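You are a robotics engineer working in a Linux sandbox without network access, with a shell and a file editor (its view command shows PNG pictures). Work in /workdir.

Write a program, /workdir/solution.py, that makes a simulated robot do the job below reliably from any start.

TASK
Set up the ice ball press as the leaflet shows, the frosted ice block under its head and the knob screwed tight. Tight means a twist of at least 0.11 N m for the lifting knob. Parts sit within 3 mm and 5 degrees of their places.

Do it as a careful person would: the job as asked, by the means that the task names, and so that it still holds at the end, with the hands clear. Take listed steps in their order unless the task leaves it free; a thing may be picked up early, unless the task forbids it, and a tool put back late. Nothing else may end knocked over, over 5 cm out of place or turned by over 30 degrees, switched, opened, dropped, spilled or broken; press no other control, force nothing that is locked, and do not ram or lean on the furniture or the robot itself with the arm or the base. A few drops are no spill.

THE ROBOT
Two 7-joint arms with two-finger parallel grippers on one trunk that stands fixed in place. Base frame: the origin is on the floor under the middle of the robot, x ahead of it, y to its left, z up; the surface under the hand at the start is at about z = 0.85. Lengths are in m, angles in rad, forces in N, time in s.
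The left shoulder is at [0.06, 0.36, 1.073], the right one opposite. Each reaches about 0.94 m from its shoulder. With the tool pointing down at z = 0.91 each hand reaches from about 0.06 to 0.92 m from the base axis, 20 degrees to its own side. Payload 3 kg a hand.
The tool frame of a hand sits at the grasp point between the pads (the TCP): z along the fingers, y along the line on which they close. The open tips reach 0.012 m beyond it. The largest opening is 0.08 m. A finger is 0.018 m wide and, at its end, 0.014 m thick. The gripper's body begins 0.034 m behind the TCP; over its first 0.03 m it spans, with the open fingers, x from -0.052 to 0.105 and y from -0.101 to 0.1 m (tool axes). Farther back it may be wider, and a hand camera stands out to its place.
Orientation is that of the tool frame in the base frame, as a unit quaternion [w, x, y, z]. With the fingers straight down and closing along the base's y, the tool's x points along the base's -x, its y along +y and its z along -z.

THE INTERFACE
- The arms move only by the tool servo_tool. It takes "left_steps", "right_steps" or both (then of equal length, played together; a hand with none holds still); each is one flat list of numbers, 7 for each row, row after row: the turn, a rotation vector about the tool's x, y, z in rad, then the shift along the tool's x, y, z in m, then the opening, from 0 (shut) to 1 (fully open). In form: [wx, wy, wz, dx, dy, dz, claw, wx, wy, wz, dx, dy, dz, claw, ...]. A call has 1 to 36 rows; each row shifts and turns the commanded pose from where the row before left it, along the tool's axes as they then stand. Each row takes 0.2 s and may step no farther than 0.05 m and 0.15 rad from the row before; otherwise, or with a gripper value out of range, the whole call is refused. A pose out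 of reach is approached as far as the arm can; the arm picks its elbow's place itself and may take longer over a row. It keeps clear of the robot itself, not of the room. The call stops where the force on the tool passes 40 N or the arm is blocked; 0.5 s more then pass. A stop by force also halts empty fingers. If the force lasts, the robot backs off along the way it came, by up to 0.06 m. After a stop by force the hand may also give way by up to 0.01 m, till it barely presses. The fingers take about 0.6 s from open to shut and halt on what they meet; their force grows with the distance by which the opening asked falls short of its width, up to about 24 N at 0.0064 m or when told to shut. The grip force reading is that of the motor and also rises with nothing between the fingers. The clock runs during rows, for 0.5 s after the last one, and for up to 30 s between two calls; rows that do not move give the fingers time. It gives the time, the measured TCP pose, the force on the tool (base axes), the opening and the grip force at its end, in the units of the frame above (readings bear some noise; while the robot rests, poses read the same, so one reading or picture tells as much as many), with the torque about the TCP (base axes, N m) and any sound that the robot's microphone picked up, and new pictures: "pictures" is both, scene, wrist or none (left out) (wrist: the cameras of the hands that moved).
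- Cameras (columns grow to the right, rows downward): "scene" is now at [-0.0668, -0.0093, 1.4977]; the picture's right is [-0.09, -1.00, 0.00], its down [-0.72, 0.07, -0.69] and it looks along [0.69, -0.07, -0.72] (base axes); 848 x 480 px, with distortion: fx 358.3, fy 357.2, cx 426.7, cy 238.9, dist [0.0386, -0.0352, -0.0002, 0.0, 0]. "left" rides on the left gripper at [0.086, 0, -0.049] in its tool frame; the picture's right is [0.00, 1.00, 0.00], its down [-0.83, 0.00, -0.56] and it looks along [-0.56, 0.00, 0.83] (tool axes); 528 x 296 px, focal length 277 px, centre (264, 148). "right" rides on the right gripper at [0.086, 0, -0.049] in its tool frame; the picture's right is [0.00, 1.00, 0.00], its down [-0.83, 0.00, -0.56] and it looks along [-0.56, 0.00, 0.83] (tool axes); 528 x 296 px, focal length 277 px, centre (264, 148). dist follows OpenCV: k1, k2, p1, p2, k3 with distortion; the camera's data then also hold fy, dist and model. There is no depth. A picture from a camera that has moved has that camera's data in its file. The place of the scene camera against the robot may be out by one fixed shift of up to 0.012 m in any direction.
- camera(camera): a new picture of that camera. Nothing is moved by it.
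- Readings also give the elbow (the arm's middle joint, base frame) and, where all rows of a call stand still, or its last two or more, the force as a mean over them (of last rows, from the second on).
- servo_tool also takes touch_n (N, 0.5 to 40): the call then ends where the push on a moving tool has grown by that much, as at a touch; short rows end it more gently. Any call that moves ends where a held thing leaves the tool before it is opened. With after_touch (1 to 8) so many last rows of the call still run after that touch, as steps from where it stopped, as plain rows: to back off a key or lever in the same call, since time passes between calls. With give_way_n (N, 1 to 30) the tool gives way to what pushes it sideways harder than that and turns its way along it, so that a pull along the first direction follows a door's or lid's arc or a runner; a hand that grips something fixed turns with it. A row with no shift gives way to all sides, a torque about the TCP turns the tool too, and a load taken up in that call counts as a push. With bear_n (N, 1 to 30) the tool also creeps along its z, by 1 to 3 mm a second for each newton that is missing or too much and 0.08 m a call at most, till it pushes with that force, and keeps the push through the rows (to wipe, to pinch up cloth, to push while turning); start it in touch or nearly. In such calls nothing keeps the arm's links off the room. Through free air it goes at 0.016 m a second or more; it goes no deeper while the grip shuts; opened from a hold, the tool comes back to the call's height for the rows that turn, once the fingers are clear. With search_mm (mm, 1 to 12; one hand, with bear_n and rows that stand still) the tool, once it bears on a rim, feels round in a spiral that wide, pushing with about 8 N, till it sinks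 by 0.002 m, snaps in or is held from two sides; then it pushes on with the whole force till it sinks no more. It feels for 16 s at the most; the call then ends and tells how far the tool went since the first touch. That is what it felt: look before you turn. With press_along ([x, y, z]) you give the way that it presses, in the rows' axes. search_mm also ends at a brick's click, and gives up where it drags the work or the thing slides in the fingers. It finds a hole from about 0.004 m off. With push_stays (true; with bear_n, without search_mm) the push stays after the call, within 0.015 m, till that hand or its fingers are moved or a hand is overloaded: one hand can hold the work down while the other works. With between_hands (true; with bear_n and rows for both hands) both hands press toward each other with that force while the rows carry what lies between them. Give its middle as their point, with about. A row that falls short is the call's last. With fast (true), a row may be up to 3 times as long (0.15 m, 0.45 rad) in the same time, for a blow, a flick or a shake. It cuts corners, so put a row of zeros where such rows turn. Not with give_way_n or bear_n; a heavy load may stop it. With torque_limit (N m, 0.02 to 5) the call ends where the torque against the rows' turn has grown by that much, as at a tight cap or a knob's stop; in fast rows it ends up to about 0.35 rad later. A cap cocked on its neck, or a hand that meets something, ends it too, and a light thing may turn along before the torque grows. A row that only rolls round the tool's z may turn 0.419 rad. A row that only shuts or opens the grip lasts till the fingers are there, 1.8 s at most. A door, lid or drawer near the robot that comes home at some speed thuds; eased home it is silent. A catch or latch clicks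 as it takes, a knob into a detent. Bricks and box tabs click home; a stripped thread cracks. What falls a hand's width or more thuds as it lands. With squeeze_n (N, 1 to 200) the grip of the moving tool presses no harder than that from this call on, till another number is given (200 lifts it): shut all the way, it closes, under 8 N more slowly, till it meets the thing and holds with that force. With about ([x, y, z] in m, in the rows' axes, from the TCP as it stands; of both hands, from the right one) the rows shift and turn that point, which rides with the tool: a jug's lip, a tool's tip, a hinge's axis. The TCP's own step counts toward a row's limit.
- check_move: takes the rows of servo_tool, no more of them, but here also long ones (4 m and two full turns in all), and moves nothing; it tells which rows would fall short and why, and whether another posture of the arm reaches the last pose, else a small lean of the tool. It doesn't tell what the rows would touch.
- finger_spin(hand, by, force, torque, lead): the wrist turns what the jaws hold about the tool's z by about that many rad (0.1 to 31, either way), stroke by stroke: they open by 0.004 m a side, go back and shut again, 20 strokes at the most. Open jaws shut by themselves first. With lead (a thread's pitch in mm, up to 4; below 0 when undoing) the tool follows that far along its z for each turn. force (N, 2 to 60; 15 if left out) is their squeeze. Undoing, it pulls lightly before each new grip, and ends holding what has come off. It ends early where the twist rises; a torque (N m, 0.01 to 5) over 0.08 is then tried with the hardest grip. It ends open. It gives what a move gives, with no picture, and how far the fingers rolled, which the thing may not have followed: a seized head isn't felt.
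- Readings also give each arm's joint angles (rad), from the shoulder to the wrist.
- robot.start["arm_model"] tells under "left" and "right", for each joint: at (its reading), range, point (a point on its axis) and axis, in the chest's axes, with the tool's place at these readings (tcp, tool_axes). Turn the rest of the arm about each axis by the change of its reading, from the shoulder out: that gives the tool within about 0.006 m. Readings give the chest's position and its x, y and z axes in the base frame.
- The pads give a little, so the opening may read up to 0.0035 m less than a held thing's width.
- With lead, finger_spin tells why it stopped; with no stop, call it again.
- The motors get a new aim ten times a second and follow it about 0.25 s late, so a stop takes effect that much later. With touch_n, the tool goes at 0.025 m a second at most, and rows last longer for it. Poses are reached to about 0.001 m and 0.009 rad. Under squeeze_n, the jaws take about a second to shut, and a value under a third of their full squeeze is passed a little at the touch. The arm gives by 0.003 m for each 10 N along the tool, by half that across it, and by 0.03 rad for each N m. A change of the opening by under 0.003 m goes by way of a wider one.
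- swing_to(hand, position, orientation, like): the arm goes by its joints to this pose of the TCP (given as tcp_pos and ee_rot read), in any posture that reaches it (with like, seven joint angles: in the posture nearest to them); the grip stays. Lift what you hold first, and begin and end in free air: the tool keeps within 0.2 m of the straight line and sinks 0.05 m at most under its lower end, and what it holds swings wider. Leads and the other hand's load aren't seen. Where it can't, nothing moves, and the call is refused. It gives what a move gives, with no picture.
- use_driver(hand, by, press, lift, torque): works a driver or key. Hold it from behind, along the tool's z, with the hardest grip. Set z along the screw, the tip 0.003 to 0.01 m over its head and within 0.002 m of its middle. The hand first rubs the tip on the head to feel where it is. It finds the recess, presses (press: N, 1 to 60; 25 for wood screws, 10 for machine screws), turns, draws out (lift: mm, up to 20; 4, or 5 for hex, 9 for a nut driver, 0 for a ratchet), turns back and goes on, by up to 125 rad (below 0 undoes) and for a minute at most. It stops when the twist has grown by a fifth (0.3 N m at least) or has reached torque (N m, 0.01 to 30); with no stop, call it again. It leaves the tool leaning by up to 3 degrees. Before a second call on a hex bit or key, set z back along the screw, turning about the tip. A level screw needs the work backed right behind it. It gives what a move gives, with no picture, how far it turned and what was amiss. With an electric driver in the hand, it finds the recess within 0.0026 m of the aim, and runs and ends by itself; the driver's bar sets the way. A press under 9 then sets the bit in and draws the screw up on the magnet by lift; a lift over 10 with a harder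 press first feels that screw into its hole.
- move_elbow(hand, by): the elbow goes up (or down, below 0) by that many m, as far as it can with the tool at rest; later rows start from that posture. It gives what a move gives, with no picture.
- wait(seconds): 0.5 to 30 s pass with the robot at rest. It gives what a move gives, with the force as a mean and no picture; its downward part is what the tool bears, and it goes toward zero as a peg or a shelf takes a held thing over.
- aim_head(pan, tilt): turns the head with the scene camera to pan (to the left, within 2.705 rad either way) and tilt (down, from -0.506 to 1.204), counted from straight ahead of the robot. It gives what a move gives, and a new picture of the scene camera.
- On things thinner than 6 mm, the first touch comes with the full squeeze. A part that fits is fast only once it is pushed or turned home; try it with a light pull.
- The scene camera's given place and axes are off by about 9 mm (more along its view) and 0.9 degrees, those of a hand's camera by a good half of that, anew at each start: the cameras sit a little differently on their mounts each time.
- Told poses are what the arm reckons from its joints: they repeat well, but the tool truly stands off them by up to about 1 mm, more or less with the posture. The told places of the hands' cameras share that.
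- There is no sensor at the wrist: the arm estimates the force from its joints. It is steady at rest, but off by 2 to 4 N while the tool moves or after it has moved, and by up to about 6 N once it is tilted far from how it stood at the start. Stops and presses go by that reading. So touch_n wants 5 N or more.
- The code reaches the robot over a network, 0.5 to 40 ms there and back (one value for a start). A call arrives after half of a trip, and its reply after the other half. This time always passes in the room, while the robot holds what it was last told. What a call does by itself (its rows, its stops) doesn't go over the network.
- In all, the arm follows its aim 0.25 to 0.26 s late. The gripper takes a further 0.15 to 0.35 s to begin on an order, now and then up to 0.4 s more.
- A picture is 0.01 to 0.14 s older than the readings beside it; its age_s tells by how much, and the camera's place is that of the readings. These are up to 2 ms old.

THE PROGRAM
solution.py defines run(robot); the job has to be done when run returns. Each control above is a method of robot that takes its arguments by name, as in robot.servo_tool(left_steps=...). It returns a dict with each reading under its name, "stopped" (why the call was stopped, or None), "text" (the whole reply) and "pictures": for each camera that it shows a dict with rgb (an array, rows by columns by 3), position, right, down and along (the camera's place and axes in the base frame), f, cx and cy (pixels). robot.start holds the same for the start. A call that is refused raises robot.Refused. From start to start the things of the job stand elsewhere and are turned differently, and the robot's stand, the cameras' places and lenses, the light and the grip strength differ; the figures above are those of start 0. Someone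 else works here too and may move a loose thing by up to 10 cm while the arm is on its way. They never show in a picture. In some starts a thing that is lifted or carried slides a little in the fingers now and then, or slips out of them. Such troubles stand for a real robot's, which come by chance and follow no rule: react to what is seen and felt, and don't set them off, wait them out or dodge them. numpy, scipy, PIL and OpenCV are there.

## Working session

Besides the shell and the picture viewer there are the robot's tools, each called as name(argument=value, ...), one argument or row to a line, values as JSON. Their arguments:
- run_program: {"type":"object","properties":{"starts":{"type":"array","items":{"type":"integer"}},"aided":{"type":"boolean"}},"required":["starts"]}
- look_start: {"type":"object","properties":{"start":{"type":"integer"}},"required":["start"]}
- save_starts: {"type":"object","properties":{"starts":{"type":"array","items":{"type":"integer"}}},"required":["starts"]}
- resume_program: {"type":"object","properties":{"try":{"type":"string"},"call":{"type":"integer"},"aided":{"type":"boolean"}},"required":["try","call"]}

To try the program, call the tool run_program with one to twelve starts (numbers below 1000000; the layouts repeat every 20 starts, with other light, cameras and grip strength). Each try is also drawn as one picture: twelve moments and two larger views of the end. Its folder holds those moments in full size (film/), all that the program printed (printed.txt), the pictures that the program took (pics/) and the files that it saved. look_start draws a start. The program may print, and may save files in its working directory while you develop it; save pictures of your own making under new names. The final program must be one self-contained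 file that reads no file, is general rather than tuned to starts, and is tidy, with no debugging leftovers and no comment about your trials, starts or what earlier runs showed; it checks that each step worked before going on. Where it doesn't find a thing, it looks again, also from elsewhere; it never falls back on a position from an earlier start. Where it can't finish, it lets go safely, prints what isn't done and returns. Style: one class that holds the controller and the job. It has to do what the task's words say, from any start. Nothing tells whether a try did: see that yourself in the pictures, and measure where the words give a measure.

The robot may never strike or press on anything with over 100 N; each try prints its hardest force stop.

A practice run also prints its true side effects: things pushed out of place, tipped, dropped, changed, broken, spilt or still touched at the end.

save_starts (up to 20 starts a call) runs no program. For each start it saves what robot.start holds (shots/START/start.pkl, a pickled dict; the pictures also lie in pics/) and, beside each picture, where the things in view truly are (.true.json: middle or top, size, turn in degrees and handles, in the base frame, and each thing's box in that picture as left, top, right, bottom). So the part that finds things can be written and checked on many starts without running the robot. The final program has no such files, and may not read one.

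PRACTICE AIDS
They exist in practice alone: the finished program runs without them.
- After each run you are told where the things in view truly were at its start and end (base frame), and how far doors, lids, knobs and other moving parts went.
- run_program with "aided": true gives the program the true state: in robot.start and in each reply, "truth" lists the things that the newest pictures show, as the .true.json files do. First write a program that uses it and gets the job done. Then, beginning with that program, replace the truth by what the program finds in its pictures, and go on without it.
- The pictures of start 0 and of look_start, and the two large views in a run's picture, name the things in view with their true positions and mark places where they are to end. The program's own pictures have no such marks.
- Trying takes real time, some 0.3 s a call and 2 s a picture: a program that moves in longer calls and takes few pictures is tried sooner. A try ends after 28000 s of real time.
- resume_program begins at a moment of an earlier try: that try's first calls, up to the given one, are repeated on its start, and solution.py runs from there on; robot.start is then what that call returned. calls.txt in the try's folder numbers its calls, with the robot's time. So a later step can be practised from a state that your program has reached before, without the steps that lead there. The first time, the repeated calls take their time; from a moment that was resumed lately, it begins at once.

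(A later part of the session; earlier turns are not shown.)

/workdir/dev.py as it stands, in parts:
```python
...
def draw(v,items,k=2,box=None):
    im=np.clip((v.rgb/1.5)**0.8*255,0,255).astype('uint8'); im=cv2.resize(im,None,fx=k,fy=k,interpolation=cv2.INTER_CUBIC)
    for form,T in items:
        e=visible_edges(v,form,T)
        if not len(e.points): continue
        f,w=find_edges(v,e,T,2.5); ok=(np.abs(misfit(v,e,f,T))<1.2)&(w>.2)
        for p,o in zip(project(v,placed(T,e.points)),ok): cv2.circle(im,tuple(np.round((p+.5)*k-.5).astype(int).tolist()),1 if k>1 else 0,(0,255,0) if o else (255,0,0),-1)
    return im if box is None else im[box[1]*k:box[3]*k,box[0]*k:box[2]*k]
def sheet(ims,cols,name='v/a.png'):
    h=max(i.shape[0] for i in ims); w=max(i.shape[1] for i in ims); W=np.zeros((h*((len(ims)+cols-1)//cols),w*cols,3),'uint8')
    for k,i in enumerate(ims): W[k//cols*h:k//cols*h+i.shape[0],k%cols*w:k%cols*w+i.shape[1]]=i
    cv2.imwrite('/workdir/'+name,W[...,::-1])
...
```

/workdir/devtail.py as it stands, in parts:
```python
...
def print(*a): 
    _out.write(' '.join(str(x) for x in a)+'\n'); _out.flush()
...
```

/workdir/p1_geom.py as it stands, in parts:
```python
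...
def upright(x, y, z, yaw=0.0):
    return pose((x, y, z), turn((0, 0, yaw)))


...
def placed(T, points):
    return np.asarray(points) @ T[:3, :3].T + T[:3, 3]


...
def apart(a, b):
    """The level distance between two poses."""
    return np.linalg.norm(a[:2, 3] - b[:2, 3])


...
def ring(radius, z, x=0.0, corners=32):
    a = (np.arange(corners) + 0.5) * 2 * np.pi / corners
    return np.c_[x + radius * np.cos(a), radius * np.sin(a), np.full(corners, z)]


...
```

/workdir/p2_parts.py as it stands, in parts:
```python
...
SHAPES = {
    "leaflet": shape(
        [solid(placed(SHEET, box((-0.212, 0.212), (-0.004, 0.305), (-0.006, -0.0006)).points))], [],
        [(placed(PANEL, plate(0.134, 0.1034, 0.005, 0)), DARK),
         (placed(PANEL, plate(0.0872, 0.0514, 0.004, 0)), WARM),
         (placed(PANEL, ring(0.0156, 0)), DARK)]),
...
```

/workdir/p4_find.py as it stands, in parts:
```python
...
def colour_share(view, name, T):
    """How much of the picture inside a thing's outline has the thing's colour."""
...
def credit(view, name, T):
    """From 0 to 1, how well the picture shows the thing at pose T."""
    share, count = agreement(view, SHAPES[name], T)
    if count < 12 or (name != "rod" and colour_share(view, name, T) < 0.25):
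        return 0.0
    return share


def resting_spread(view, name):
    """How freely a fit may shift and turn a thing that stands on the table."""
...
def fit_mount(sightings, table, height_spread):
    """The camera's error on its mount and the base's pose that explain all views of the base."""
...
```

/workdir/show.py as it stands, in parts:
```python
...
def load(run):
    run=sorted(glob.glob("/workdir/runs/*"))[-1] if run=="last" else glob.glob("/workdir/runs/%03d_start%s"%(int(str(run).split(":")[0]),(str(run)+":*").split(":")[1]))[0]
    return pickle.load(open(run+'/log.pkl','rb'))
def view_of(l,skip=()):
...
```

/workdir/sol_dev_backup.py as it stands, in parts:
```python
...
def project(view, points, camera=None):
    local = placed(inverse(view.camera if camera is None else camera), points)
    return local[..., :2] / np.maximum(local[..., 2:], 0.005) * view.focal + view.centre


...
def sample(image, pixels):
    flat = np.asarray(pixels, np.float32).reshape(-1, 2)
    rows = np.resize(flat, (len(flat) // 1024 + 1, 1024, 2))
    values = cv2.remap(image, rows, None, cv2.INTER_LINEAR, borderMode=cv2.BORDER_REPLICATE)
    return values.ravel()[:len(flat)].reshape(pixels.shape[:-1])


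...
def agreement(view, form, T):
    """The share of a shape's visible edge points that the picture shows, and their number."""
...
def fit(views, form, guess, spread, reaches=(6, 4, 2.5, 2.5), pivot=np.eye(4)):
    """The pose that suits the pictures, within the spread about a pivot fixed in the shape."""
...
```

```bash
cd /workdir && head -48 runs/034_start36/dev.txt | cut -c1-150; cat p3_see.py
```

```text
#1 l sight base True 0.97 err [-2.8, 1.4, 3.1] -0.3 tilt 0.2/0
#2 l sight base True 0.99 err [-3.8, -0.5, 3.2] -0.3 tilt 0.2/0
#3 l sight base True 0.98 err [-1.9, 1.9, 3.9] -0.2 tilt 0.1/0
#4 l sight base True 0.95 err [-2.4, 2.4, 2.3] -0.3 tilt 0.1/0
#5 l sight base True 0.94 err [0.1, 2.1, 3.0] -0.2 tilt 0.6/0
calibrated left [-2.7, 0.1, 4.0] table 849.8 err [-0.7, -0.5, -0.2] -0.3 tilt 0.0/0
#6 r sight base True 0.97 err [4.2, 2.1, -12.8] 0.8 tilt 0.8/0
#7 r sight base True 0.96 err [3.5, -1.9, -12.9] 0.8 tilt 0.9/0
#8 r sight base True 0.97 err [1.0, 1.0, -13.5] 0.5 tilt 0.8/0
#9 r sight base True 0.96 err [5.4, 4.5, -11.5] 1.0 tilt 0.7/0
#10 r sight base True 1.00 err [0.5, 4.6, -12.7] 0.8 tilt 0.6/0
Trouble: the views of the base do not agree
#12 l sight base True 0.98 err [-0.5, -0.6, 0.0] -0.2 tilt 0.1/0
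#13 l sight base True 0.99 err [-0.6, -0.6, 0.1] -0.3 tilt 0.3/0
#14 l sight base True 0.98 err [-0.9, -0.4, 0.1] -0.2 tilt 0.1/0
#15 l sight base True 0.95 err [-0.2, -0.8, -0.4] -0.3 tilt 0.1/0
#16 l sight base True 0.93 err [-0.7, -0.8, -0.0] -0.1 tilt 0.2/0
calibrated left [-2.7, 0.6, 3.4] table 850.6 err [-0.7, -0.6, 0.6] -0.2 tilt 0.0/0
  [62 swing_to t=91.4] ['[-0.6 -0.9  0.5  2.5  0.4  1.5 -0.3]->[ 0.1 -0.8 -0.   2.5 -0.   1.4  0.1]']
#17 r sight base True 0.97 err [4.4, 2.6, -12.8] 0.8 tilt 0.8/0
#18 r sight base True 0.96 err [3.5, -1.5, -12.5] 0.8 tilt 1.0/0
#19 r sight base True 0.97 err [1.2, 1.8, -13.1] 0.5 tilt 0.8/0
#20 r sight base True 0.96 err [5.7, 4.9, -11.4] 1.0 tilt 0.7/0
#21 r sight base True 1.00 err [0.8, 5.1, -12.3] 0.8 tilt 0.6/0
Trouble: the views of the base do not agree
  [83 swing_to t=122.4] ['[-0.6 -0.9  0.5  2.5  0.4  1.5 -0.3]->[ 0.1 -0.8  0.   2.5  0.   1.4  0.1]']
#23 l sight base True 0.99 err [-0.9, -0.5, 0.3] -0.3 tilt 0.0/0
#24 l sight base True 0.99 err [-0.8, -0.6, 0.7] -0.3 tilt 0.2/0
#25 l sight base True 0.99 err [-0.9, -0.6, 0.8] -0.2 tilt 0.2/0
#26 l sight base True 0.96 err [-0.6, -0.4, 0.2] -0.2 tilt 0.1/0
#27 l sight base True 0.93 err [-1.0, -0.7, 0.3] -0.1 tilt 0.2/0
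calibrated left [-2.4, 0.5, 3.2] table 850.7 err [-0.8, -0.4, 0.7] -0.2 tilt 0.0/0
#28 r sight base True 0.98 err [4.3, 2.2, -12.7] 0.8 tilt 0.7/0
#29 r sight base True 0.95 err [3.1, -2.0, -12.9] 0.8 tilt 0.9/0
#30 r sight base True 0.97 err [0.8, 1.1, -13.3] 0.5 tilt 0.8/0
#31 r sight base True 0.96 err [5.6, 4.3, -11.4] 1.0 tilt 0.7/0
#32 r sight base True 0.99 err [0.3, 4.6, -12.8] 0.8 tilt 0.7/0
calibrated right [1.5, 5.7, -13.5] table 850.7 err [-0.6, 0.2, 0.7] 0.5 tilt 0.0/0
#33 r sight leaflet True 1.00 err [-2.0, 2.6, 0.7] 1.0 tilt 0.0/0
#34 l sight holder True 1.00 err [0.3, 0.3, 0.7] -0.5 tilt 0.0/0
Trouble: the rod 1 is no longer between the fingers
#36 r sight base True 0.99 err [-1.1, -0.7, 0.7] 0.6 tilt 0.0/0
#37 l sight holder True 0.96 err [-0.2, -0.1, 0.7] -0.2 tilt 0.0/0
#39 examine rod guess [704.5, 117.7, 913.7] -> err [-0.5, -0.3, 0.7] 0.0 tilt 0.0/0 truth [([0.645, 0.127, 0.913], 0), ([0.705, 0.118, 0.913], 0)]
#40 l sight holder True 1.00 err [0.3, 0.1, 0.7] -0.5 tilt 0.0/0
#42 l sight base True 0.96 err [-0.9, -0.6, 0.7] -0.3 tilt 0.0/0
#42 l gauge rod 1 1.00 err [-0.4, -0.2, 0.9] 0.0 tilt 0.1/0 true in tool [0.2, 0.6, 39.9] tilt 0
rod 1 height -0.2

# ---------------------------------------------------------------- pictures

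def make_view(picture):
    """A picture without distortion, with its camera's pose as told and as corrected."""
    rgb = np.asarray(picture["rgb"], np.float32)
    focal = np.array([picture["f"], picture.get("fy", picture["f"])], float)
    centre = np.array([picture["cx"], picture["cy"]], float) - 0.5
    if picture.get("dist") is not None:
        K = np.array([[focal[0], 0, centre[0]], [0, focal[1], centre[1]], [0, 0, 1]])
        rgb = cv2.undistort(rgb, K, np.array(picture["dist"], float))
    u, _, v = np.linalg.svd(np.array([picture[k] for k in ("right", "down", "along")], float).T)
    told = pose(picture["position"], u @ v)
    gray = rgb.mean(2)
    ratio = np.log((rgb[..., 0] + 1) / (rgb[..., 2] + 1))
    plain = (gray > np.percentile(gray, 40)) & (ratio < np.percentile(ratio, 10) + 0.35)
    white = np.median(rgb[plain if plain.any() else gray >= 0], axis=0) + 1
    rgb = rgb / white
    return Record(rgb=rgb, gray=rgb.mean(2), warm=rgb[..., 0] - rgb[..., 2], focal=focal,
                  centre=centre, size=np.array(gray.shape[::-1]), told=told, camera=told,
                  covers=[], tool=None, rough=False)


def project(view, points, camera=None):
    local = placed(inverse(view.camera if camera is None else camera), points)
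    return local[..., :2] / np.maximum(local[..., 2:], 0.005) * view.focal + view.centre


def on_level(view, pixel, z):
    """Where the ray through a pixel meets the level plane at height z."""
    ray = view.camera[:3, :3] @ np.r_[(np.asarray(pixel) - view.centre) / view.focal, 1]
    return view.camera[:3, 3] + ray * (z - view.camera[2, 3]) / min(ray[2], -1e-3)


def sample(image, pixels):
    flat = np.asarray(pixels, np.float32).reshape(-1, 2)
    rows = np.resize(flat, (len(flat) // 1024 + 1, 1024, 2))
    values = cv2.remap(image, rows, None, cv2.INTER_LINEAR, borderMode=cv2.BORDER_REPLICATE)
    return values.ravel()[:len(flat)].reshape(pixels.shape[:-1])


def behind(body, T, eye, points, margin):
    """Which points a body at pose T, grown by the margin, hides from the eye."""
    eye, points = placed(inverse(T), eye), placed(inverse(T), points)
    height = body.planes[:, :3] @ eye + body.planes[:, 3] - margin
    slope = (points - eye) @ body.planes[:, :3].T
    share = -height / np.where(np.abs(slope) < 1e-12, 1e-12, slope)
    enter = np.where(slope < 0, share, 0).max(1)
    leave = np.where(slope >= 0, share, 1).min(1)
    return enter < np.minimum(leave, 1)


def along_loop(view, T, loop, spacing):
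    """Evenly spaced points of a closed line, with their outward normals in the picture."""
    loop = np.vstack([loop, loop[:1]])
    pixels = project(view, placed(T, loop))
    sides = np.diff(pixels, axis=0)
    lengths = np.linalg.norm(sides, axis=1) + 1e-9
    ends = np.r_[0, np.cumsum(lengths)]
    count = int(np.clip(ends[-1] / spacing, 12, 400))
    at = (np.arange(count) + 0.5) * ends[-1] / count
    k = np.searchsorted(ends, at) - 1
    points = loop[k] + (loop[k + 1] - loop[k]) * ((at - ends[k]) / lengths[k])[:, None]
    sense = np.sign(np.sum(pixels[:-1, 0] * pixels[1:, 1] - pixels[1:, 0] * pixels[:-1, 1]))
    return points, sense * sides[k, ::-1] * (1, -1) / lengths[k, None]


def visible_edges(view, form, T, spacing=3.0):
    """The edge points of a shape at pose T that the camera should see."""
    eye = view.camera[:3, 3]
    loops = [(points, look, None) for points, look in form.lines]
    for k, look in form.outlines:
        corners = form.solids[k].points
        pixels = project(view, placed(T, corners)).astype(np.float32)
        loops.append((corners[cv2.convexHull(pixels, returnPoints=False)[:, 0]], look, k))
    found = []
    for number, (loop, look, own) in enumerate(loops):
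        points, normals = along_loop(view, T, loop, spacing)
        world = placed(T, points)
        pixels = project(view, world)
        keep = np.all((pixels > 3) & (pixels < view.size - 4), axis=1)
        for k, body in enumerate(form.solids):
            if k != own:
                keep &= ~behind(body, T, eye, world, -0.0004)
            if k != own and own is not None and (k, look) in form.outlines:
                keep &= ~behind(body, T, eye, 2 * world - eye, 0.0)
        for body, at in view.covers:
            keep &= ~behind(body, at, eye, world, 0.0015)
        found.append((points[keep], normals[keep], np.full(keep.sum(), look),
                      np.full(keep.sum(), number)))
    points, normals, looks, numbers = (np.concatenate(column) for column in zip(*found))
    return Record(points=points, normals=normals, looks=looks, loops=numbers)


def contrast(looks, gray, warm):
    """How strongly steps in brightness and warmth (inside less outside) bear out the looks."""
    looks = looks.reshape(looks.shape + (1,) * (gray.ndim - 1))
    return np.select([looks == DARK, looks == WARM, looks == COOL],
                     [-gray, warm, 0.5 * np.abs(gray) - 2 * warm], np.hypot(gray, warm))


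def find_edges(view, edges, T, reach):
    """Looks across each edge point, up to reach pixels, for the edge in the picture."""
    pixels = project(view, placed(T, edges.points))
    offsets = np.arange(-reach - 1.5, reach + 1.6, 0.5)
    sideways = edges.normals[:, ::-1] * (1, -1)
    grid = (pixels[:, None, None] + offsets[:, None, None] * edges.normals[:, None, None]
            + np.array([-1.0, 0.0, 1.0])[:, None] * sideways[:, None, None])
    gray, warm = (sample(image, grid).mean(2) for image in (view.gray, view.warm))
    strength = contrast(edges.looks, gray[:, :-4] - gray[:, 4:], warm[:, :-4] - warm[:, 4:])
    offsets, middle = offsets[3:-3], strength[:, 1:-1]
    peaks = (middle >= strength[:, :-2]) & (middle > strength[:, 2:])
    merit = np.where(peaks, middle, 0) * np.exp(-0.5 * (offsets / reach) ** 2)
    rows, best = np.arange(len(pixels)), merit.argmax(1)
    a, b, c = (strength[rows, best + k] for k in range(3))
    offset = offsets[best] + 0.25 * np.clip((c - a) / np.maximum(2 * b - a - c, 1e-6), -1, 1)
    weight = np.clip((merit[rows, best] - FAINT) / (3 * FAINT), 0, 1)
    return pixels + offset[:, None] * edges.normals, weight


def solve(misses, weights, start, spread, scale):
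    """Robust least squares: pixel misses(x) against a prior of the given spread about zero."""
    x, free = start.copy(), np.flatnonzero(spread)
    for _ in range(4):
        miss = misses(x)
        slopes = np.array([(misses(x + 1e-5 * np.eye(len(x))[k]) - miss) / 1e-5 for k in free])
        weighted = slopes * weights / (1 + (miss / scale) ** 2) ** 2
        prior = 1 / spread[free] ** 2
        x[free] -= np.linalg.solve(weighted @ slopes.T + np.diag(prior),
                                   weighted @ miss + prior * x[free])
    return x


def misfit(view, edges, found, T, camera=None):
    return ((project(view, placed(T, edges.points), camera) - found) * edges.normals).sum(1)


def agreement(view, form, T):
    """The share of a shape's visible edge points that the picture shows, and their number."""
    edges = visible_edges(view, form, T)
    if len(edges.points) < 10:
        return 0.0, 0
    found, weight = find_edges(view, edges, T, 2.5)
    return np.mean((np.abs(misfit(view, edges, found, T)) < 1.2) & (weight > 0.2)), len(found)


def fit(views, form, guess, spread, reaches=(6, 4, 2.5, 2.5), pivot=np.eye(4)):
    """The pose that suits the pictures, within the spread about a pivot fixed in the shape."""
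    def moved(x):
        return nudged(guess @ pivot, x) @ inverse(pivot)

    x = np.zeros(6)
    for reach in reaches:
        seen = [(view, visible_edges(view, form, moved(x))) for view in views]
        seen = [(view, edges, *find_edges(view, edges, moved(x), reach))
                for view, edges in seen if len(edges.points) >= 10]
        if not seen:
            break
        x = solve(lambda x: np.concatenate([misfit(*s[:3], moved(x)) for s in seen]),
                  np.concatenate([s[3] for s in seen]), x, np.array(spread), 0.5 * reach)
    return moved(x)


def best_match(views, form, poses, shifts, blur):
    """The pose and shift, out of all their pairs, with the most contrast on the shape's edges."""
    scores = np.zeros((len(poses), len(shifts)))
    for view in views:
        gray, warm = (cv2.GaussianBlur(image, (0, 0), blur) for image in (view.gray, view.warm))
        for row, T in zip(scores, poses):
            edges = visible_edges(view, form, T, 5.0)
            if len(edges.points) >= 10:
                pixels = project(view, placed(T, edges.points)[:, None] + shifts)
                across = 1.5 * blur * edges.normals[:, None]
                steps = (sample(image, pixels - across) - sample(image, pixels + across)
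                         for image in (gray, warm))
                row += np.tanh(contrast(edges.looks, *steps) / (8 * FAINT)).mean(0)
    row, column = np.unravel_index(scores.argmax(), scores.shape)
    return shifted(poses[row], shifts[column])


def slide_match(view, form, guess, radius, yaws=(0.0,)):
    """The best level shift (up to radius) and turn of a shape."""
    distance = np.linalg.norm(guess[:3, 3] - view.camera[:3, 3])
    step = max(1.5 * distance / view.focal[0], radius / 18)
    line = np.arange(-int(radius / step), int(radius / step) + 1) * step
    shifts = np.array([(x, y, 0) for x in line for y in line if np.hypot(x, y) <= radius])
    poses = [pose(guess[:3, 3], turn((0, 0, yaw)) @ guess[:3, :3]) for yaw in yaws]
    return best_match([view], form, poses, shifts, 0.6 * step * view.focal[0] / distance)
```

```bash
cd /workdir && cat p4_find.py; cat t10.py; cat show.py
```

```text
# ---------------------------------------------------------------- finding things

SNUG = (0.001, 0.001, 0.001, 0.01, 0.01, 0)      # the spread of a part in its seat


def colour_mask(view, name):
    """The pixels that have the colour of a thing."""
    gray, warm = (cv2.GaussianBlur(image, (0, 0), 0.8) for image in (view.gray, view.warm))
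    ratio = warm / (gray + 0.01)
    if name in ("head", "leaflet"):
        return ratio > 0.78
    if name == "holder":
        return (ratio > 0.3) & (ratio < 0.78) & (gray > 0.2)
    if name == "ice":
        return (ratio < -0.055) & (gray > 0.6)
    return (gray < 0.5) & (ratio < 0.3)


def coloured_part(name):
    """The points that bound the part of a thing that has its colour."""
    form = SHAPES[name]
    return form.lines[1][0] if name == "leaflet" else form.solids[0].points


def outline_of(view, points):
    pixels = np.clip(project(view, points), -4000, 4000)
    return cv2.convexHull(pixels.round().astype(np.int32))


def colour_share(view, name, T):
    """How much of the picture inside a thing's outline has the thing's colour."""
    def depth(points):
        return np.linalg.norm(points.mean(0) - view.camera[:3, 3])

    own = placed(T, coloured_part(name))
    inside = cv2.fillConvexPoly(np.zeros(view.gray.shape, np.uint8), outline_of(view, own), 1)
    whole = inside.sum()
    for body, at in view.covers:
        if depth(placed(at, body.points)) < depth(own):
            cv2.fillConvexPoly(inside, outline_of(view, placed(at, body.points)), 0)
    return colour_mask(view, name)[inside > 0].mean() if inside.sum() > 0.1 * whole else 1.0


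def credit(view, name, T):
    """From 0 to 1, how well the picture shows the thing at pose T."""
    share, count = agreement(view, SHAPES[name], T)
    if count < 12 or (name != "rod" and colour_share(view, name, T) < 0.25):
        return 0.0
    return share


def resting_spread(view, name):
    """How freely a fit may shift and turn a thing that stands on the table."""
    if view.rough:
        return (0.01, 0.01, 0.01, 0.01, 0.01, 0.2)
    if name == "head":
        return (0.01, 0.01, 0.002, 0.03, 0.03, 0.2)
    return (0.01, 0.01, 0, 0, 0, 0 if name == "ice" else 0.2)


def refine(view, name, guess, radius, swing):
    """The pose of a standing thing within radius and swing of the guess, and its credit."""
    form, period = SHAPES[name], SYMMETRY[name]
    swing = min(swing, period / 2)
    yaws = np.linspace(-swing, swing, 2 * int(np.ceil(swing / 0.13)) + 1)
    reaches = (14, 10, 6, 4, 2.5, 2.5) if view.rough else (6, 4, 2.5, 2.5)
    fits = [fit([view], form, start, resting_spread(view, name), reaches)
            for start in (slide_match(view, form, guess, radius, yaws), guess)]
    return max(((T, credit(view, name, T)) for T in fits), key=lambda pair: pair[1])


def search(view, name, table, allowed):
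    """The best match for a standing thing among the allowed patches of its colour, or None."""
    mask = cv2.morphologyEx(colour_mask(view, name).astype(np.uint8), cv2.MORPH_OPEN, np.ones((2, 2)))
    _, _, stats, centres = cv2.connectedComponentsWithStats(mask)
    part = coloured_part(name)
    middle = (part.min(0) + part.max(0)) / 2
    best = (GOOD, None)
    for area, centre in zip(stats[1:, cv2.CC_STAT_AREA], centres[1:]):
        if area < 20:
            continue
        T = pose(on_level(view, centre, table + middle[2]), turn((0, 0, -np.pi / 2))) @ pose(-middle)
        pixels = project(view, placed(T, part)).astype(np.float32)
        if not allowed(T) or not 0.2 < area / (cv2.contourArea(cv2.convexHull(pixels)) + 1) < 3:
            continue
        T, score = refine(view, name, T, 0.03, 0.3 if name == "leaflet" else np.pi)
        if score > best[0] and allowed(T):
            best = (score, T)
    return best[1]


def within_reach(T):
    return 0.2 < T[0, 3] < 1.1 and abs(T[1, 3]) < 0.6


def before_leaflet(view, leaflet, T):
    """Whether a pose lies on the work surface, rather than among the leaflet's drawings."""
    x, y, _ = placed(inverse(leaflet), T[:3, 3])
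    drawn = behind(SHAPES["leaflet"].solids[0], leaflet, view.camera[:3, 3],
                   T[None, :3, 3] + 0.015 * UP, 0.0)[0]
    return abs(x) < 0.31 and -0.42 < y < 0.2 and not drawn


def fit_mount(sightings, table, height_spread):
    """The camera's error on its mount and the base's pose that explain all views of the base."""
    form, guess = SHAPES["base"], levelled(sightings[0][1], table)
    spread = np.array([0.005] * 3 + [0.01] * 3 + [0.02, 0.02, height_spread, 0, 0, 0.1])
    x = np.zeros(12)
    for first in (True, False, False):
        seen = []
        for view, T in sightings:
            if not first:
                view.camera, T = nudged(view.told, x[:6]), nudged(guess, x[6:])
            edges = visible_edges(view, form, T)
            seen.append((view, edges, *find_edges(view, edges, T, 2.5)))

        def misses(x):
            return np.concatenate([
                misfit(view, edges, found, nudged(guess, x[6:]), nudged(view.told, x[:6]))
                for view, edges, found, _ in seen])

        x = solve(misses, np.concatenate([s[3] for s in seen]), x, spread, 10 if first else 1)
    if min(credit(view, "base", nudged(guess, x[6:])) for view, _ in sightings) < 0.7:
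        raise RuntimeError("the views of the base do not agree")
    return nudged(np.eye(4), x[:6]), nudged(guess, x[6:])


def foot_credit(view, name, T):
    """How well the picture bears out the edges round the foot of a held part."""
    edges = visible_edges(view, SHAPES[name], T, 1.5)
    found, weight = find_edges(view, edges, T, 2.5)
    good = (np.abs(misfit(view, edges, found, T)) < 1.2) & (weight > 0.2)
    low = edges.points[:, 2] < 0.002
    return good[low].mean() if low.sum() > 2 else 0.0


def in_fingers(view, name, grip, height_known):
    """The pose of a held part that has slid along the fingers or swung between them."""
    form = SHAPES[name]
    swings = np.arange(-0.2, 0.21, 0.01 if name == "rod" else 0.04)
    farthest = CLOUDS[name][:, 2].max() - grip[2, 3] + TIP
    slides = [0.0] if height_known else np.arange(-0.006, farthest, 0.0007)
    sideways = [0.0] if name == "rod" else np.arange(-0.006, 0.0061, 0.0007)
    if name == "rod" and not height_known:
        swings = [0.0]
    poses = [nudged(view.tool, (0, 0, 0, 0, swing, 0)) @ inverse(grip) for swing in swings]
    shifts = np.array([(x, 0, z) for x in sideways for z in slides]) @ view.tool[:3, :3].T
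    T = best_match([view], form, poses, shifts, 1.0)
    spread = (0 if name == "rod" else 0.001, 0.0003, 0 if height_known else 0.001, 0.002, 0.01, 0)
    return fit([view], form, T, spread, (3, 2.5), inverse(T) @ view.tool)
exec(open('/workdir/show.py').read())
for d in sorted(glob.glob('runs/01[23]_*')):
    L=pickle.load(open(d+'/log.pkl','rb')); out=[]; table=.85
    for hand in ('left','right'):
        views=[]
        for l in [l for l in L[:11] if l['hand']==hand][:5]:
            v=view_of(l,['base']); v.rough=True; v.camera=v.told
            T,sc=refine(v,'base',levelled(l['things']['base'],.85),.02 if views else .04,.15); out.append('%.2f'%sc); views.append((v,T))
            tr=[t for t in l['truth'] if t['name']=='ice press base'][0]['centre']
        if len(views)==5:
            m,b=fit_mount(views,table,.001 if hand=='left' else 0); table=b[2,3]
            out.append(str((m[:3,3]*1000).round(1))+' err '+str(((placed(b,(0,0,.028))-tr)*1000).round(1)))
    print(d[5:],' '.join(out))
exec(open('/workdir/dev.py').read())
def kind(k): return k.split()[0]
def load(run):
    run=sorted(glob.glob("/workdir/runs/*"))[-1] if run=="last" else glob.glob("/workdir/runs/%03d_start%s"%(int(str(run).split(":")[0]),(str(run)+":*").split(":")[1]))[0]
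    return pickle.load(open(run+'/log.pkl','rb'))
def view_of(l,skip=()):
    v=make_view(l['pic']); v.hand=l['hand']
    if 'camera' in l:
        v.camera,v.told,v.tool,v.opening=l['camera'],l['told'],l['tool'],l['opening']
        if v.tool is not None: v.covers=[(box(*s),v.tool) for s in finger_boxes(v.opening)]
        th=dict(l['things'])
        if l['held']: th[l['held'][0]]=v.tool@inverse(l['held'][1])
        v.covers+=[(b,T) for k,T in th.items() if k not in skip for b in SHAPES[kind(k)].solids]
    return v
if __name__=='__main__' and len(sys.argv)>2 and sys.argv[0].endswith('show.py'):
    L=load(sys.argv[1]); k=int(sys.argv[3]) if len(sys.argv)>3 else 1; bx=eval(sys.argv[4]) if len(sys.argv)>4 else None
    ims=[]
    for i in eval(sys.argv[2]):
        l=L[i]; v=view_of(l,[n for n,_ in l['fits']])
        im=draw(v,[(SHAPES[kind(n)],T) for n,T in l['fits']],k,bx if l['hand']!='scene' else (160,90,688,386)).copy()
        cv2.putText(im,f"{i}{l['tag']}",(3,12),0,.45,(255,255,0)); ims.append(im)
    sheet(ims,max(1,1600//ims[0].shape[1]))
```

```bash
cd /workdir && cat > t21.py <<'E'
exec(open('/workdir/show.py').read())
src=open('p4_find.py').read()
import re
fm=src[src.index('def fit_mount'):src.index('def foot_credit')].replace('raise RuntimeError("the views of the base do not agree")','pass')
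exec(fm)
for d in sorted(glob.glob('runs/02[78]_*')+glob.glob('runs/03[024]_*')):
    L=pickle.load(open(d+'/log.pkl','rb')); out=[]; table=.85
    for hand in ('left','right'):
        views=[]
        for l in [l for l in L[:11] if l['hand']==hand][:5]:
            if not l['fits']: continue
            v=view_of(l,['base']); v.rough=True; v.camera=v.told
            views.append((v,l['fits'][0][1]))
            tr=[t for t in l['truth'] if t['name']=='ice press base'][0]['centre']
        if len(views)==5:
            m,b=fit_mount(views,table,.001 if hand=='left' else 0); table=b[2,3]
            cr=[credit(v,'base',b) for v,_ in views]
            ds=[]
            for v,_ in views:
                v.rough=False; T=fit([v],SHAPES['base'],b,resting_spread(v,'base'),(4,2.5,2.5)); ds.append(apart(T,b)*1000)
            out.append('%s cr %.2f/%.2f d %.1f/%.1f'%((m[:3,3]*1000).round(0),min(cr),np.median(cr),max(ds),np.median(ds))+' err '+str(((placed(b,(0,0,.028))-tr)*1000).round(1)))
    print(d[5:8],d[14:],' | '.join(out))
E
python3 t21.py
```

```text
027 20 [ 2.  5. -3.] cr 0.86/0.97 d 0.5/0.1 err [-0.5  0.3  0.1] | [-4.  2.  6.] cr 0.96/0.97 d 0.2/0.0 err [-0.6  0.1  0.1]
027 21 [-2.  6.  2.] cr 0.94/0.98 d 0.4/0.1 err [-0.3 -0.3 -0.3] | [-1.  0. -4.] cr 0.95/0.98 d 0.3/0.1 err [ 0.4  0.4 -0.3]
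027 22 [-0.  4.  6.] cr 0.88/0.98 d 0.2/0.1 err [ 1.  -0.6  0.8] | [-3. -2. -2.] cr 0.92/0.95 d 0.3/0.1 err [-0.2 -0.6  0.8]
027 23 [-0.  0. -2.] cr 0.89/0.99 d 0.5/0.1 err [-1.  -0.7 -0.4] | [-5. -2.  3.] cr 0.93/0.97 d 0.4/0.1 err [-0.3 -0.2 -0.4]
028 24 [ 3. -1. -3.] cr 0.94/0.96 d 0.2/0.1 err [ 0.3 -0.5  0.5] | [ 5. -2.  8.] cr 0.97/0.98 d 0.2/0.0 err [0.1 0.1 0.5]
028 25 [ 1. -2. -8.] cr 0.90/0.97 d 0.2/0.1 err [ 0.2 -0.3 -0.1] | [-1.  3.  0.] cr 0.97/0.98 d 0.3/0.2 err [ 0.1 -0.5 -0.1]
028 26 [2. 4. 5.] cr 0.95/0.98 d 0.1/0.1 err [-0.3  0.2 -0.1] | [ 7. -5. -2.] cr 0.91/0.98 d 0.2/0.0 err [-0.5 -0.2 -0.1]
028 27 [ 1. -1.  4.] cr 0.93/0.97 d 0.3/0.1 err [-0.7 -0.4  0.3] | [-1.  5. -2.] cr 0.92/0.98 d 0.3/0.1 err [-0.4  0.4  0.3]
030 31 [ 7.  3. -5.] cr 0.95/0.98 d 0.4/0.1 err [1. 0. 1.] | [-0.  3.  2.] cr 0.96/0.97 d 0.4/0.3 err [ 0.3 -0.2  1. ]
030 32 [-2.  2. -9.] cr 0.91/0.97 d 0.3/0.1 err [ 0.6 -0.   0.4] | [-1.  2.  6.] cr 0.93/0.98 d 0.3/0.0 err [ 0.7 -0.1  0.4]
030 33 [ 2.  4. -5.] cr 0.93/0.98 d 0.3/0.1 err [0.1 0.4 0.5] | [ 0. -1.  3.] cr 0.97/0.98 d 0.2/0.0 err [ 0.2 -0.1  0.5]
032 31 [ 7.  3. -5.] cr 0.95/0.98 d 0.3/0.1 err [ 0.9 -0.   1. ] | [-0.  3.  2.] cr 0.96/0.98 d 0.3/0.1 err [ 0.3 -0.3  1. ]
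032 34 [ -3.  -1. -12.] cr 0.96/0.99 d 0.1/0.0 err [-0.5  1.2 -0.1] | [-1. -1.  4.] cr 0.95/0.98 d 0.2/0.1 err [-0.3  0.8 -0.1]
034 34 [ -3.  -1. -12.] cr 0.96/0.98 d 0.2/0.1 err [-0.6  1.1 -0.1] | [ 1. -2.  4.] cr 0.94/0.98 d 0.4/0.1 err [-0.4  0.6 -0.1]
034 35 [ 4.  7. -9.] cr 0.89/0.97 d 0.4/0.1 err [0.  0.4 0.1] | [-1.  5.  6.] cr 0.90/0.95 d 0.4/0.2 err [-0.1  0.5  0.1]
034 36 [-3.  0.  4.] cr 0.95/0.97 d 0.3/0.2 err [-0.7 -0.5 -0.2] | [  1.   5. -13.] cr 0.62/0.97 d 1.3/0.2 err [-0.4  0.2 -0.2]
034 37 [-6.  1. -5.] cr 0.95/0.98 d 0.2/0.1 err [ 0.   0.4 -0.2] | [0. 1. 9.] cr 0.91/0.98 d 0.2/0.1 err [ 0.3  0.6 -0.2]
034 39 [ 1. -1.  3.] cr 0.93/0.97 d 0.2/0.1 err [-0.1 -0.2  1.1] | [5. 2. 7.] cr 0.91/0.97 d 0.5/0.2 err [-0.5  0.2  1.1]
```

```bash
cd /workdir && cat > t22.py <<'E'
exec(open('/workdir/show.py').read())
src=open('p4_find.py').read()
exec(src[src.index('def fit_mount'):src.index('def foot_credit')].replace('raise RuntimeError("the views of the base do not agree")','pass'))
L=load('34:36')
for idx in (range(6,11),range(17,22),range(28,33)):
    views=[]
    for i in idx:
        l=L[i]; v=view_of(l,['base']); v.rough=True; v.camera=v.told; views.append((v,l['fits'][0][1]))
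    m,b=fit_mount(views,.85,0); print((m[:3,3]*1000).round(1),np.degrees(Rotation.from_matrix(m[:3,:3]).as_rotvec()).round(2))
    for (v,_),i in zip(views,idx):
        v.rough=False; T=fit([v],SHAPES['base'],b,resting_spread(v,'base'),(4,2.5,2.5))
        r=L[i]['read']
        print(i,'%.2f'%credit(v,'base',b),((T-b)[:3,3]*1000).round(1),r['right_tcp_pos'],r['right_joint angles'],r['right_ft_force'],L[i]['pic'].get('age_s'))
E
python3 t22.py; python3 show.py 34:36 "[35]" 2
```

```text
[  1.1   4.7 -13. ] [ 0.33 -0.61 -0.29]
6 0.97 [-0.2  0.1  0. ] [0.5793, -0.0036, 1.0471] [0.229, 0.29, 0.414, 1.775, -0.129, 1.107, 0.686] [-1.7, -0.8, 0.8] 0.052
7 0.95 [0.  0.2 0. ] [0.6268, 0.0125, 0.9935] [0.353, 0.48, 0.272, 1.62, -0.14, 1.061, 1.457] [-0.5, -0.7, 0.1] 0.036
8 0.97 [ 0.3 -0.5  0. ] [0.643, -0.0049, 1.0039] [0.232, 0.665, 0.401, 1.295, -0.11, 1.438, 0.606] [-0.2, 0.4, 0.8] 0.029
9 0.61 [-1.1  0.7  0. ] [0.5801, -0.0188, 0.999] [0.171, 0.216, 0.431, 2.077, -0.262, 0.642, 0.473] [-0.3, 0.4, 0.0] 0.035
10 1.00 [-0.1  0.   0. ] [0.632, -0.0142, 0.9936] [0.105, 0.489, 0.518, 1.663, -0.271, 1.061, -0.389] [0.8, -1.4, 1.2] 0.051
[  1.4   4.5 -12.6] [ 0.32 -0.65 -0.28]
17 0.97 [-0.3  0.   0. ] [0.5795, -0.0041, 1.0476] [-0.134, 0.374, 0.833, 1.772, -0.304, 1.131, 0.791] [-0.3, -1.4, 0.5] 0.046
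18 0.96 [-0.   0.1  0. ] [0.6266, 0.0125, 0.995] [0.063, 0.552, 0.632, 1.607, -0.353, 1.101, 1.583] [-0.8, -0.7, 0.9] 0.049
19 0.97 [ 0.3 -0.2  0. ] [0.6435, -0.0043, 1.005] [-0.002, 0.771, 0.773, 1.281, -0.356, 1.478, 0.731] [0.2, -0.2, 0.0] 0.039
20 0.66 [-1.   0.6  0. ] [0.5806, -0.0182, 1.0002] [-0.262, 0.309, 0.888, 2.061, -0.485, 0.693, 0.614] [0.5, 0.3, -0.2] 0.042
21 1.00 [-0. -0.  0.] [0.6323, -0.0135, 0.9945] [-0.211, 0.648, 0.942, 1.642, -0.567, 1.147, -0.232] [-0.6, -0.6, -0.3] 0.031
[  1.5   5.3 -12.9] [ 0.48 -0.71 -0.12]
28 0.98 [0.1 0.1 0. ] [0.5801, -0.0047, 1.0461] [0.202, 0.297, 0.442, 1.772, -0.141, 1.112, 0.693] [-0.1, -0.6, 0.4] 0.037
29 0.95 [-0.   0.1  0. ] [0.6272, 0.0107, 0.9922] [0.333, 0.485, 0.291, 1.618, -0.154, 1.066, 1.477] [0.5, 0.8, 1.4] 0.053
30 0.96 [ 0.3 -0.3  0. ] [0.6431, -0.0063, 1.0032] [0.216, 0.668, 0.422, 1.297, -0.122, 1.44, 0.621] [0.6, 0.3, 1.0] 0.056
31 0.85 [-0.7  0.6  0. ] [0.5805, -0.02, 0.9985] [0.148, 0.222, 0.454, 2.072, -0.276, 0.656, 0.485] [0.7, 0.5, 1.0] 0.049
32 1.00 [-0. -0.  0.] [0.6326, -0.0163, 0.9925] [0.058, 0.506, 0.574, 1.658, -0.302, 1.077, -0.37] [-0.8, -0.4, 1.0] 0.055
```

View /workdir/v/a.png

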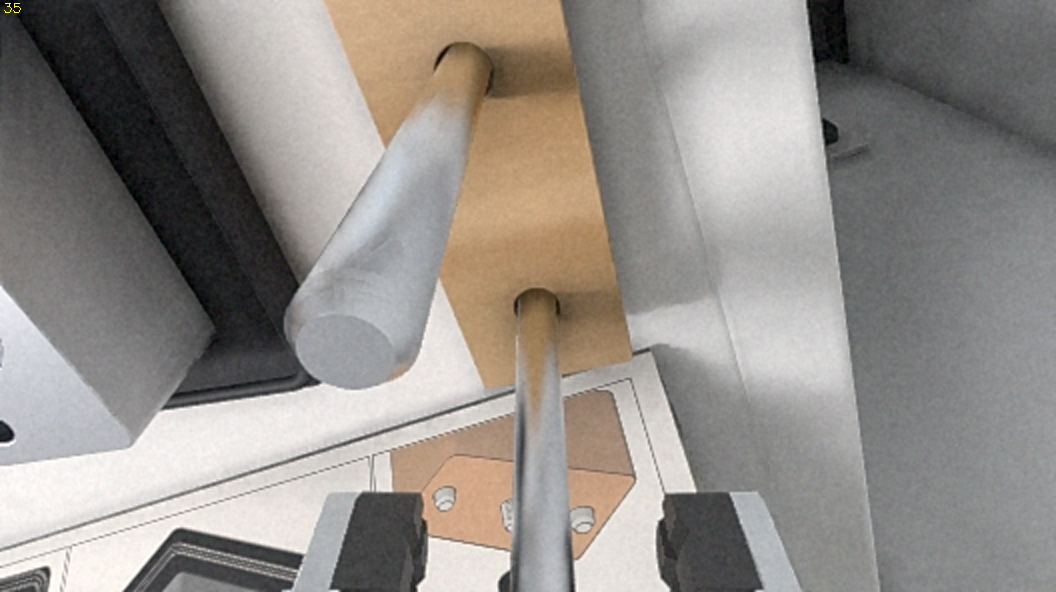

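```bash
cd /workdir && cat > t23.py <<'E'
exec(open('/workdir/show.py').read())
L=load('34:36'); l=L[35]; v=view_of(l,['rod 1']); T=l['things']['rod 1']
seen=fit([v],SHAPES['rod'],T,(0.002,0.002,0,0,0,0.02)); print(credit(v,'rod',seen),credit(v,'rod',T),((seen-T)[:3,3]*1000).round(1))
ims=[draw(v,[(SHAPES['rod'],T)],2,(164,100,364,296)).copy(),draw(v,[(SHAPES['rod'],seen)],2,(164,100,364,296)).copy()]
L=load('34:34'); l=L[44]; v=view_of(l,['knob']); print({k:(T[:3,3]*1000).round(1) for k,T in l['things'].items() if k in('knob','head')},[(t['centre'],t['yaw']) for t in l['truth'] if 'knob' in t['name'] or 'head' in t['name']])
T=l['things']['knob']; print(agreement(v,SHAPES['knob'],T),colour_share(v,'knob',T))
ims.append(draw(v,[(SHAPES['knob'],T)],2,(164,100,364,296)).copy())
sheet(ims,3)
E
python3 t23.py; grep -A12 "^knob height" runs/034_start34/dev.txt | cut -c1-150; grep -B3 -A6 "no longer" runs/034_start35/dev.txt | cut -c1-150
```

```text
0.8444444444444444 0.7634408602150538 [ 4.  -1.2  0. ]
{'head': array([456.6, -63.7, 944.1]), 'knob': array([456.8, -64.2, 985.9])} [([0.456, -0.064, 0.97], -7.0), ([0.456, -0.064, 1.001], 37.0)]
(np.float64(0.35185185185185186), 54) 0.2425170068027211
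knob height 7.9
  [266 finger_spin t=536.9] ['stopped: the twist at the wrist rose to the torque asked for']
#44 in_place head True 0.99
#44 in_place knob False 0.00
Trouble: the knob is not on its stud
#45 r sight base True 1.00 err [-0.4, -0.2, -0.1] -0.0 tilt 0.0/0
#45 in_place head True 0.87
#45 in_place knob True 1.00
#46 r sight knob True 0.89 err [-0.2, 0.1, -0.2] 12.4 tilt 0.1/0
  [287 finger_spin t=581.7] ['stopped: the twist at the wrist rose to the torque asked for']
#48 in_place head True 0.99
#48 in_place knob True 0.97
#49 r sight base True 0.99 err [-0.4, -0.1, -0.1] -0.0 tilt 0.0/0
  [164 swing_to t=226.2] ['[-0.6 -0.9  0.5  2.5  0.4  1.5 -0.3]->[ 0.  -0.8  0.   2.5  0.   1.4  0.1]']
#28 r sight knob True 1.00 err [-0.8, 0.1, 0.1] 13.2 tilt 0.0/0
#29 r sight knob True 0.97 err [-0.7, 0.1, 0.1] 13.6 tilt 0.0/0
Trouble: the knob is no longer between the fingers
#31 r sight base True 1.00 err [-0.2, 0.4, 0.1] -0.7 tilt 0.0/0
#31 in_place head True 0.99
#31 in_place knob False 0.00
#32 r sight knob True 1.00 err [-0.2, -1.2, 0.1] 13.3 tilt 0.0/0
#33 r sight knob True 0.96 err [-0.4, -0.7, 0.1] 14.1 tilt 0.0/0
#35 r sight head True 1.00 err [0.3, 0.6, -0.3] -0.5 tilt 0.7/0
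```

View /workdir/v/a.png

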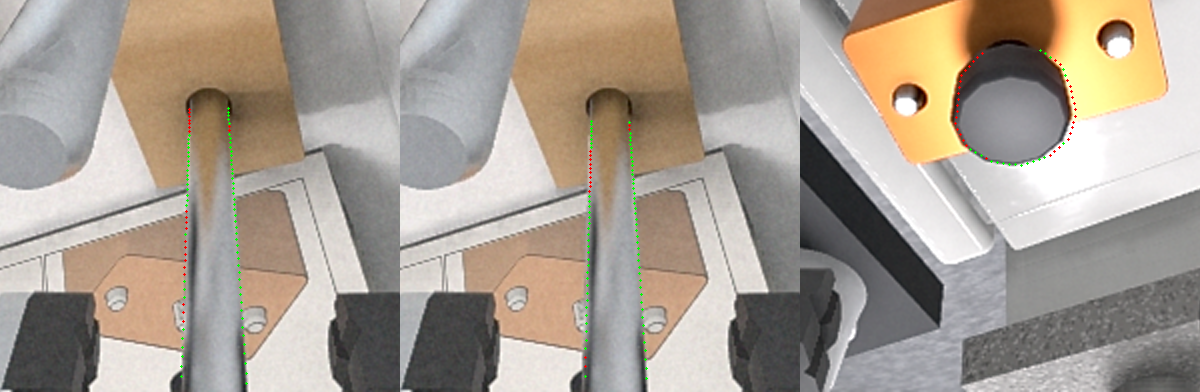

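```bash
cd /workdir && cat > t24.py <<'E'
exec(open('/workdir/show.py').read())
res=[]
for d in sorted(glob.glob('runs/02[378]_*')+glob.glob('runs/034_*')):
    L=pickle.load(open(d+'/log.pkl','rb'))
    for i,l in enumerate(L):
        tr=[t for t in l['truth'] or [] if t['name']=='lifting knob']
        if not tr or 'camera' not in l or i<11 or tr[0]['tilt']>3: continue
        v=view_of(l,['knob']); T=upright(*(np.array(tr[0]['centre'])-(0,0,.015)))
        px=project(v,placed(T,ring(.012,.03)))
        if not ((px>3)&(px<v.size-4)).all() or agreement(v,SHAPES['knob'],fit([v],SHAPES['knob'],T,(.001,.001,0,0,0,.1)))[0]<.6: continue
        res.append((np.median(sample(v.gray,px)),colour_share(v,'knob',T),d[5:]+'#%d'%i))
res.sort(reverse=True); print(len(res)); print([('%.2f %.2f %s'%r) for r in res[:14]])
L=load('34:35'); l=L[30]; v=view_of(l,['knob']); T=l['things']['knob']
seen=fit([v],SHAPES['knob'],T,(0.002,0.002,0,0,0,0.02)); print(agreement(v,SHAPES['knob'],seen),colour_share(v,'knob',seen),((seen-T)[:3,3]*1000).round(1),T[:3,3],[t['centre'] for t in l['truth'] if 'knob' in t['name']])
sheet([draw(v,[(SHAPES['knob'],seen)],2).copy()],1)
E
python3 t24.py
```

```text
225
['0.68 0.24 034_start34#44', '0.54 0.54 034_start35#26', '0.54 0.62 034_start36#37', '0.53 0.56 034_start36#47', '0.53 0.61 034_start36#16', '0.53 0.61 034_start36#27', '0.52 0.61 034_start36#46', '0.52 0.55 034_start34#40', '0.51 0.56 034_start34#38', '0.51 0.61 034_start35#27', '0.50 0.55 027_start22#59', '0.48 0.72 034_start36#39', '0.47 0.62 034_start37#33', '0.46 0.60 027_start20#24']
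(np.float64(0.09090909090909091), 88) 0.0 [0.3 0.3 0. ] [ 0.4053 -0.2009  0.8501] [[0.468, -0.176, 0.865]]
```

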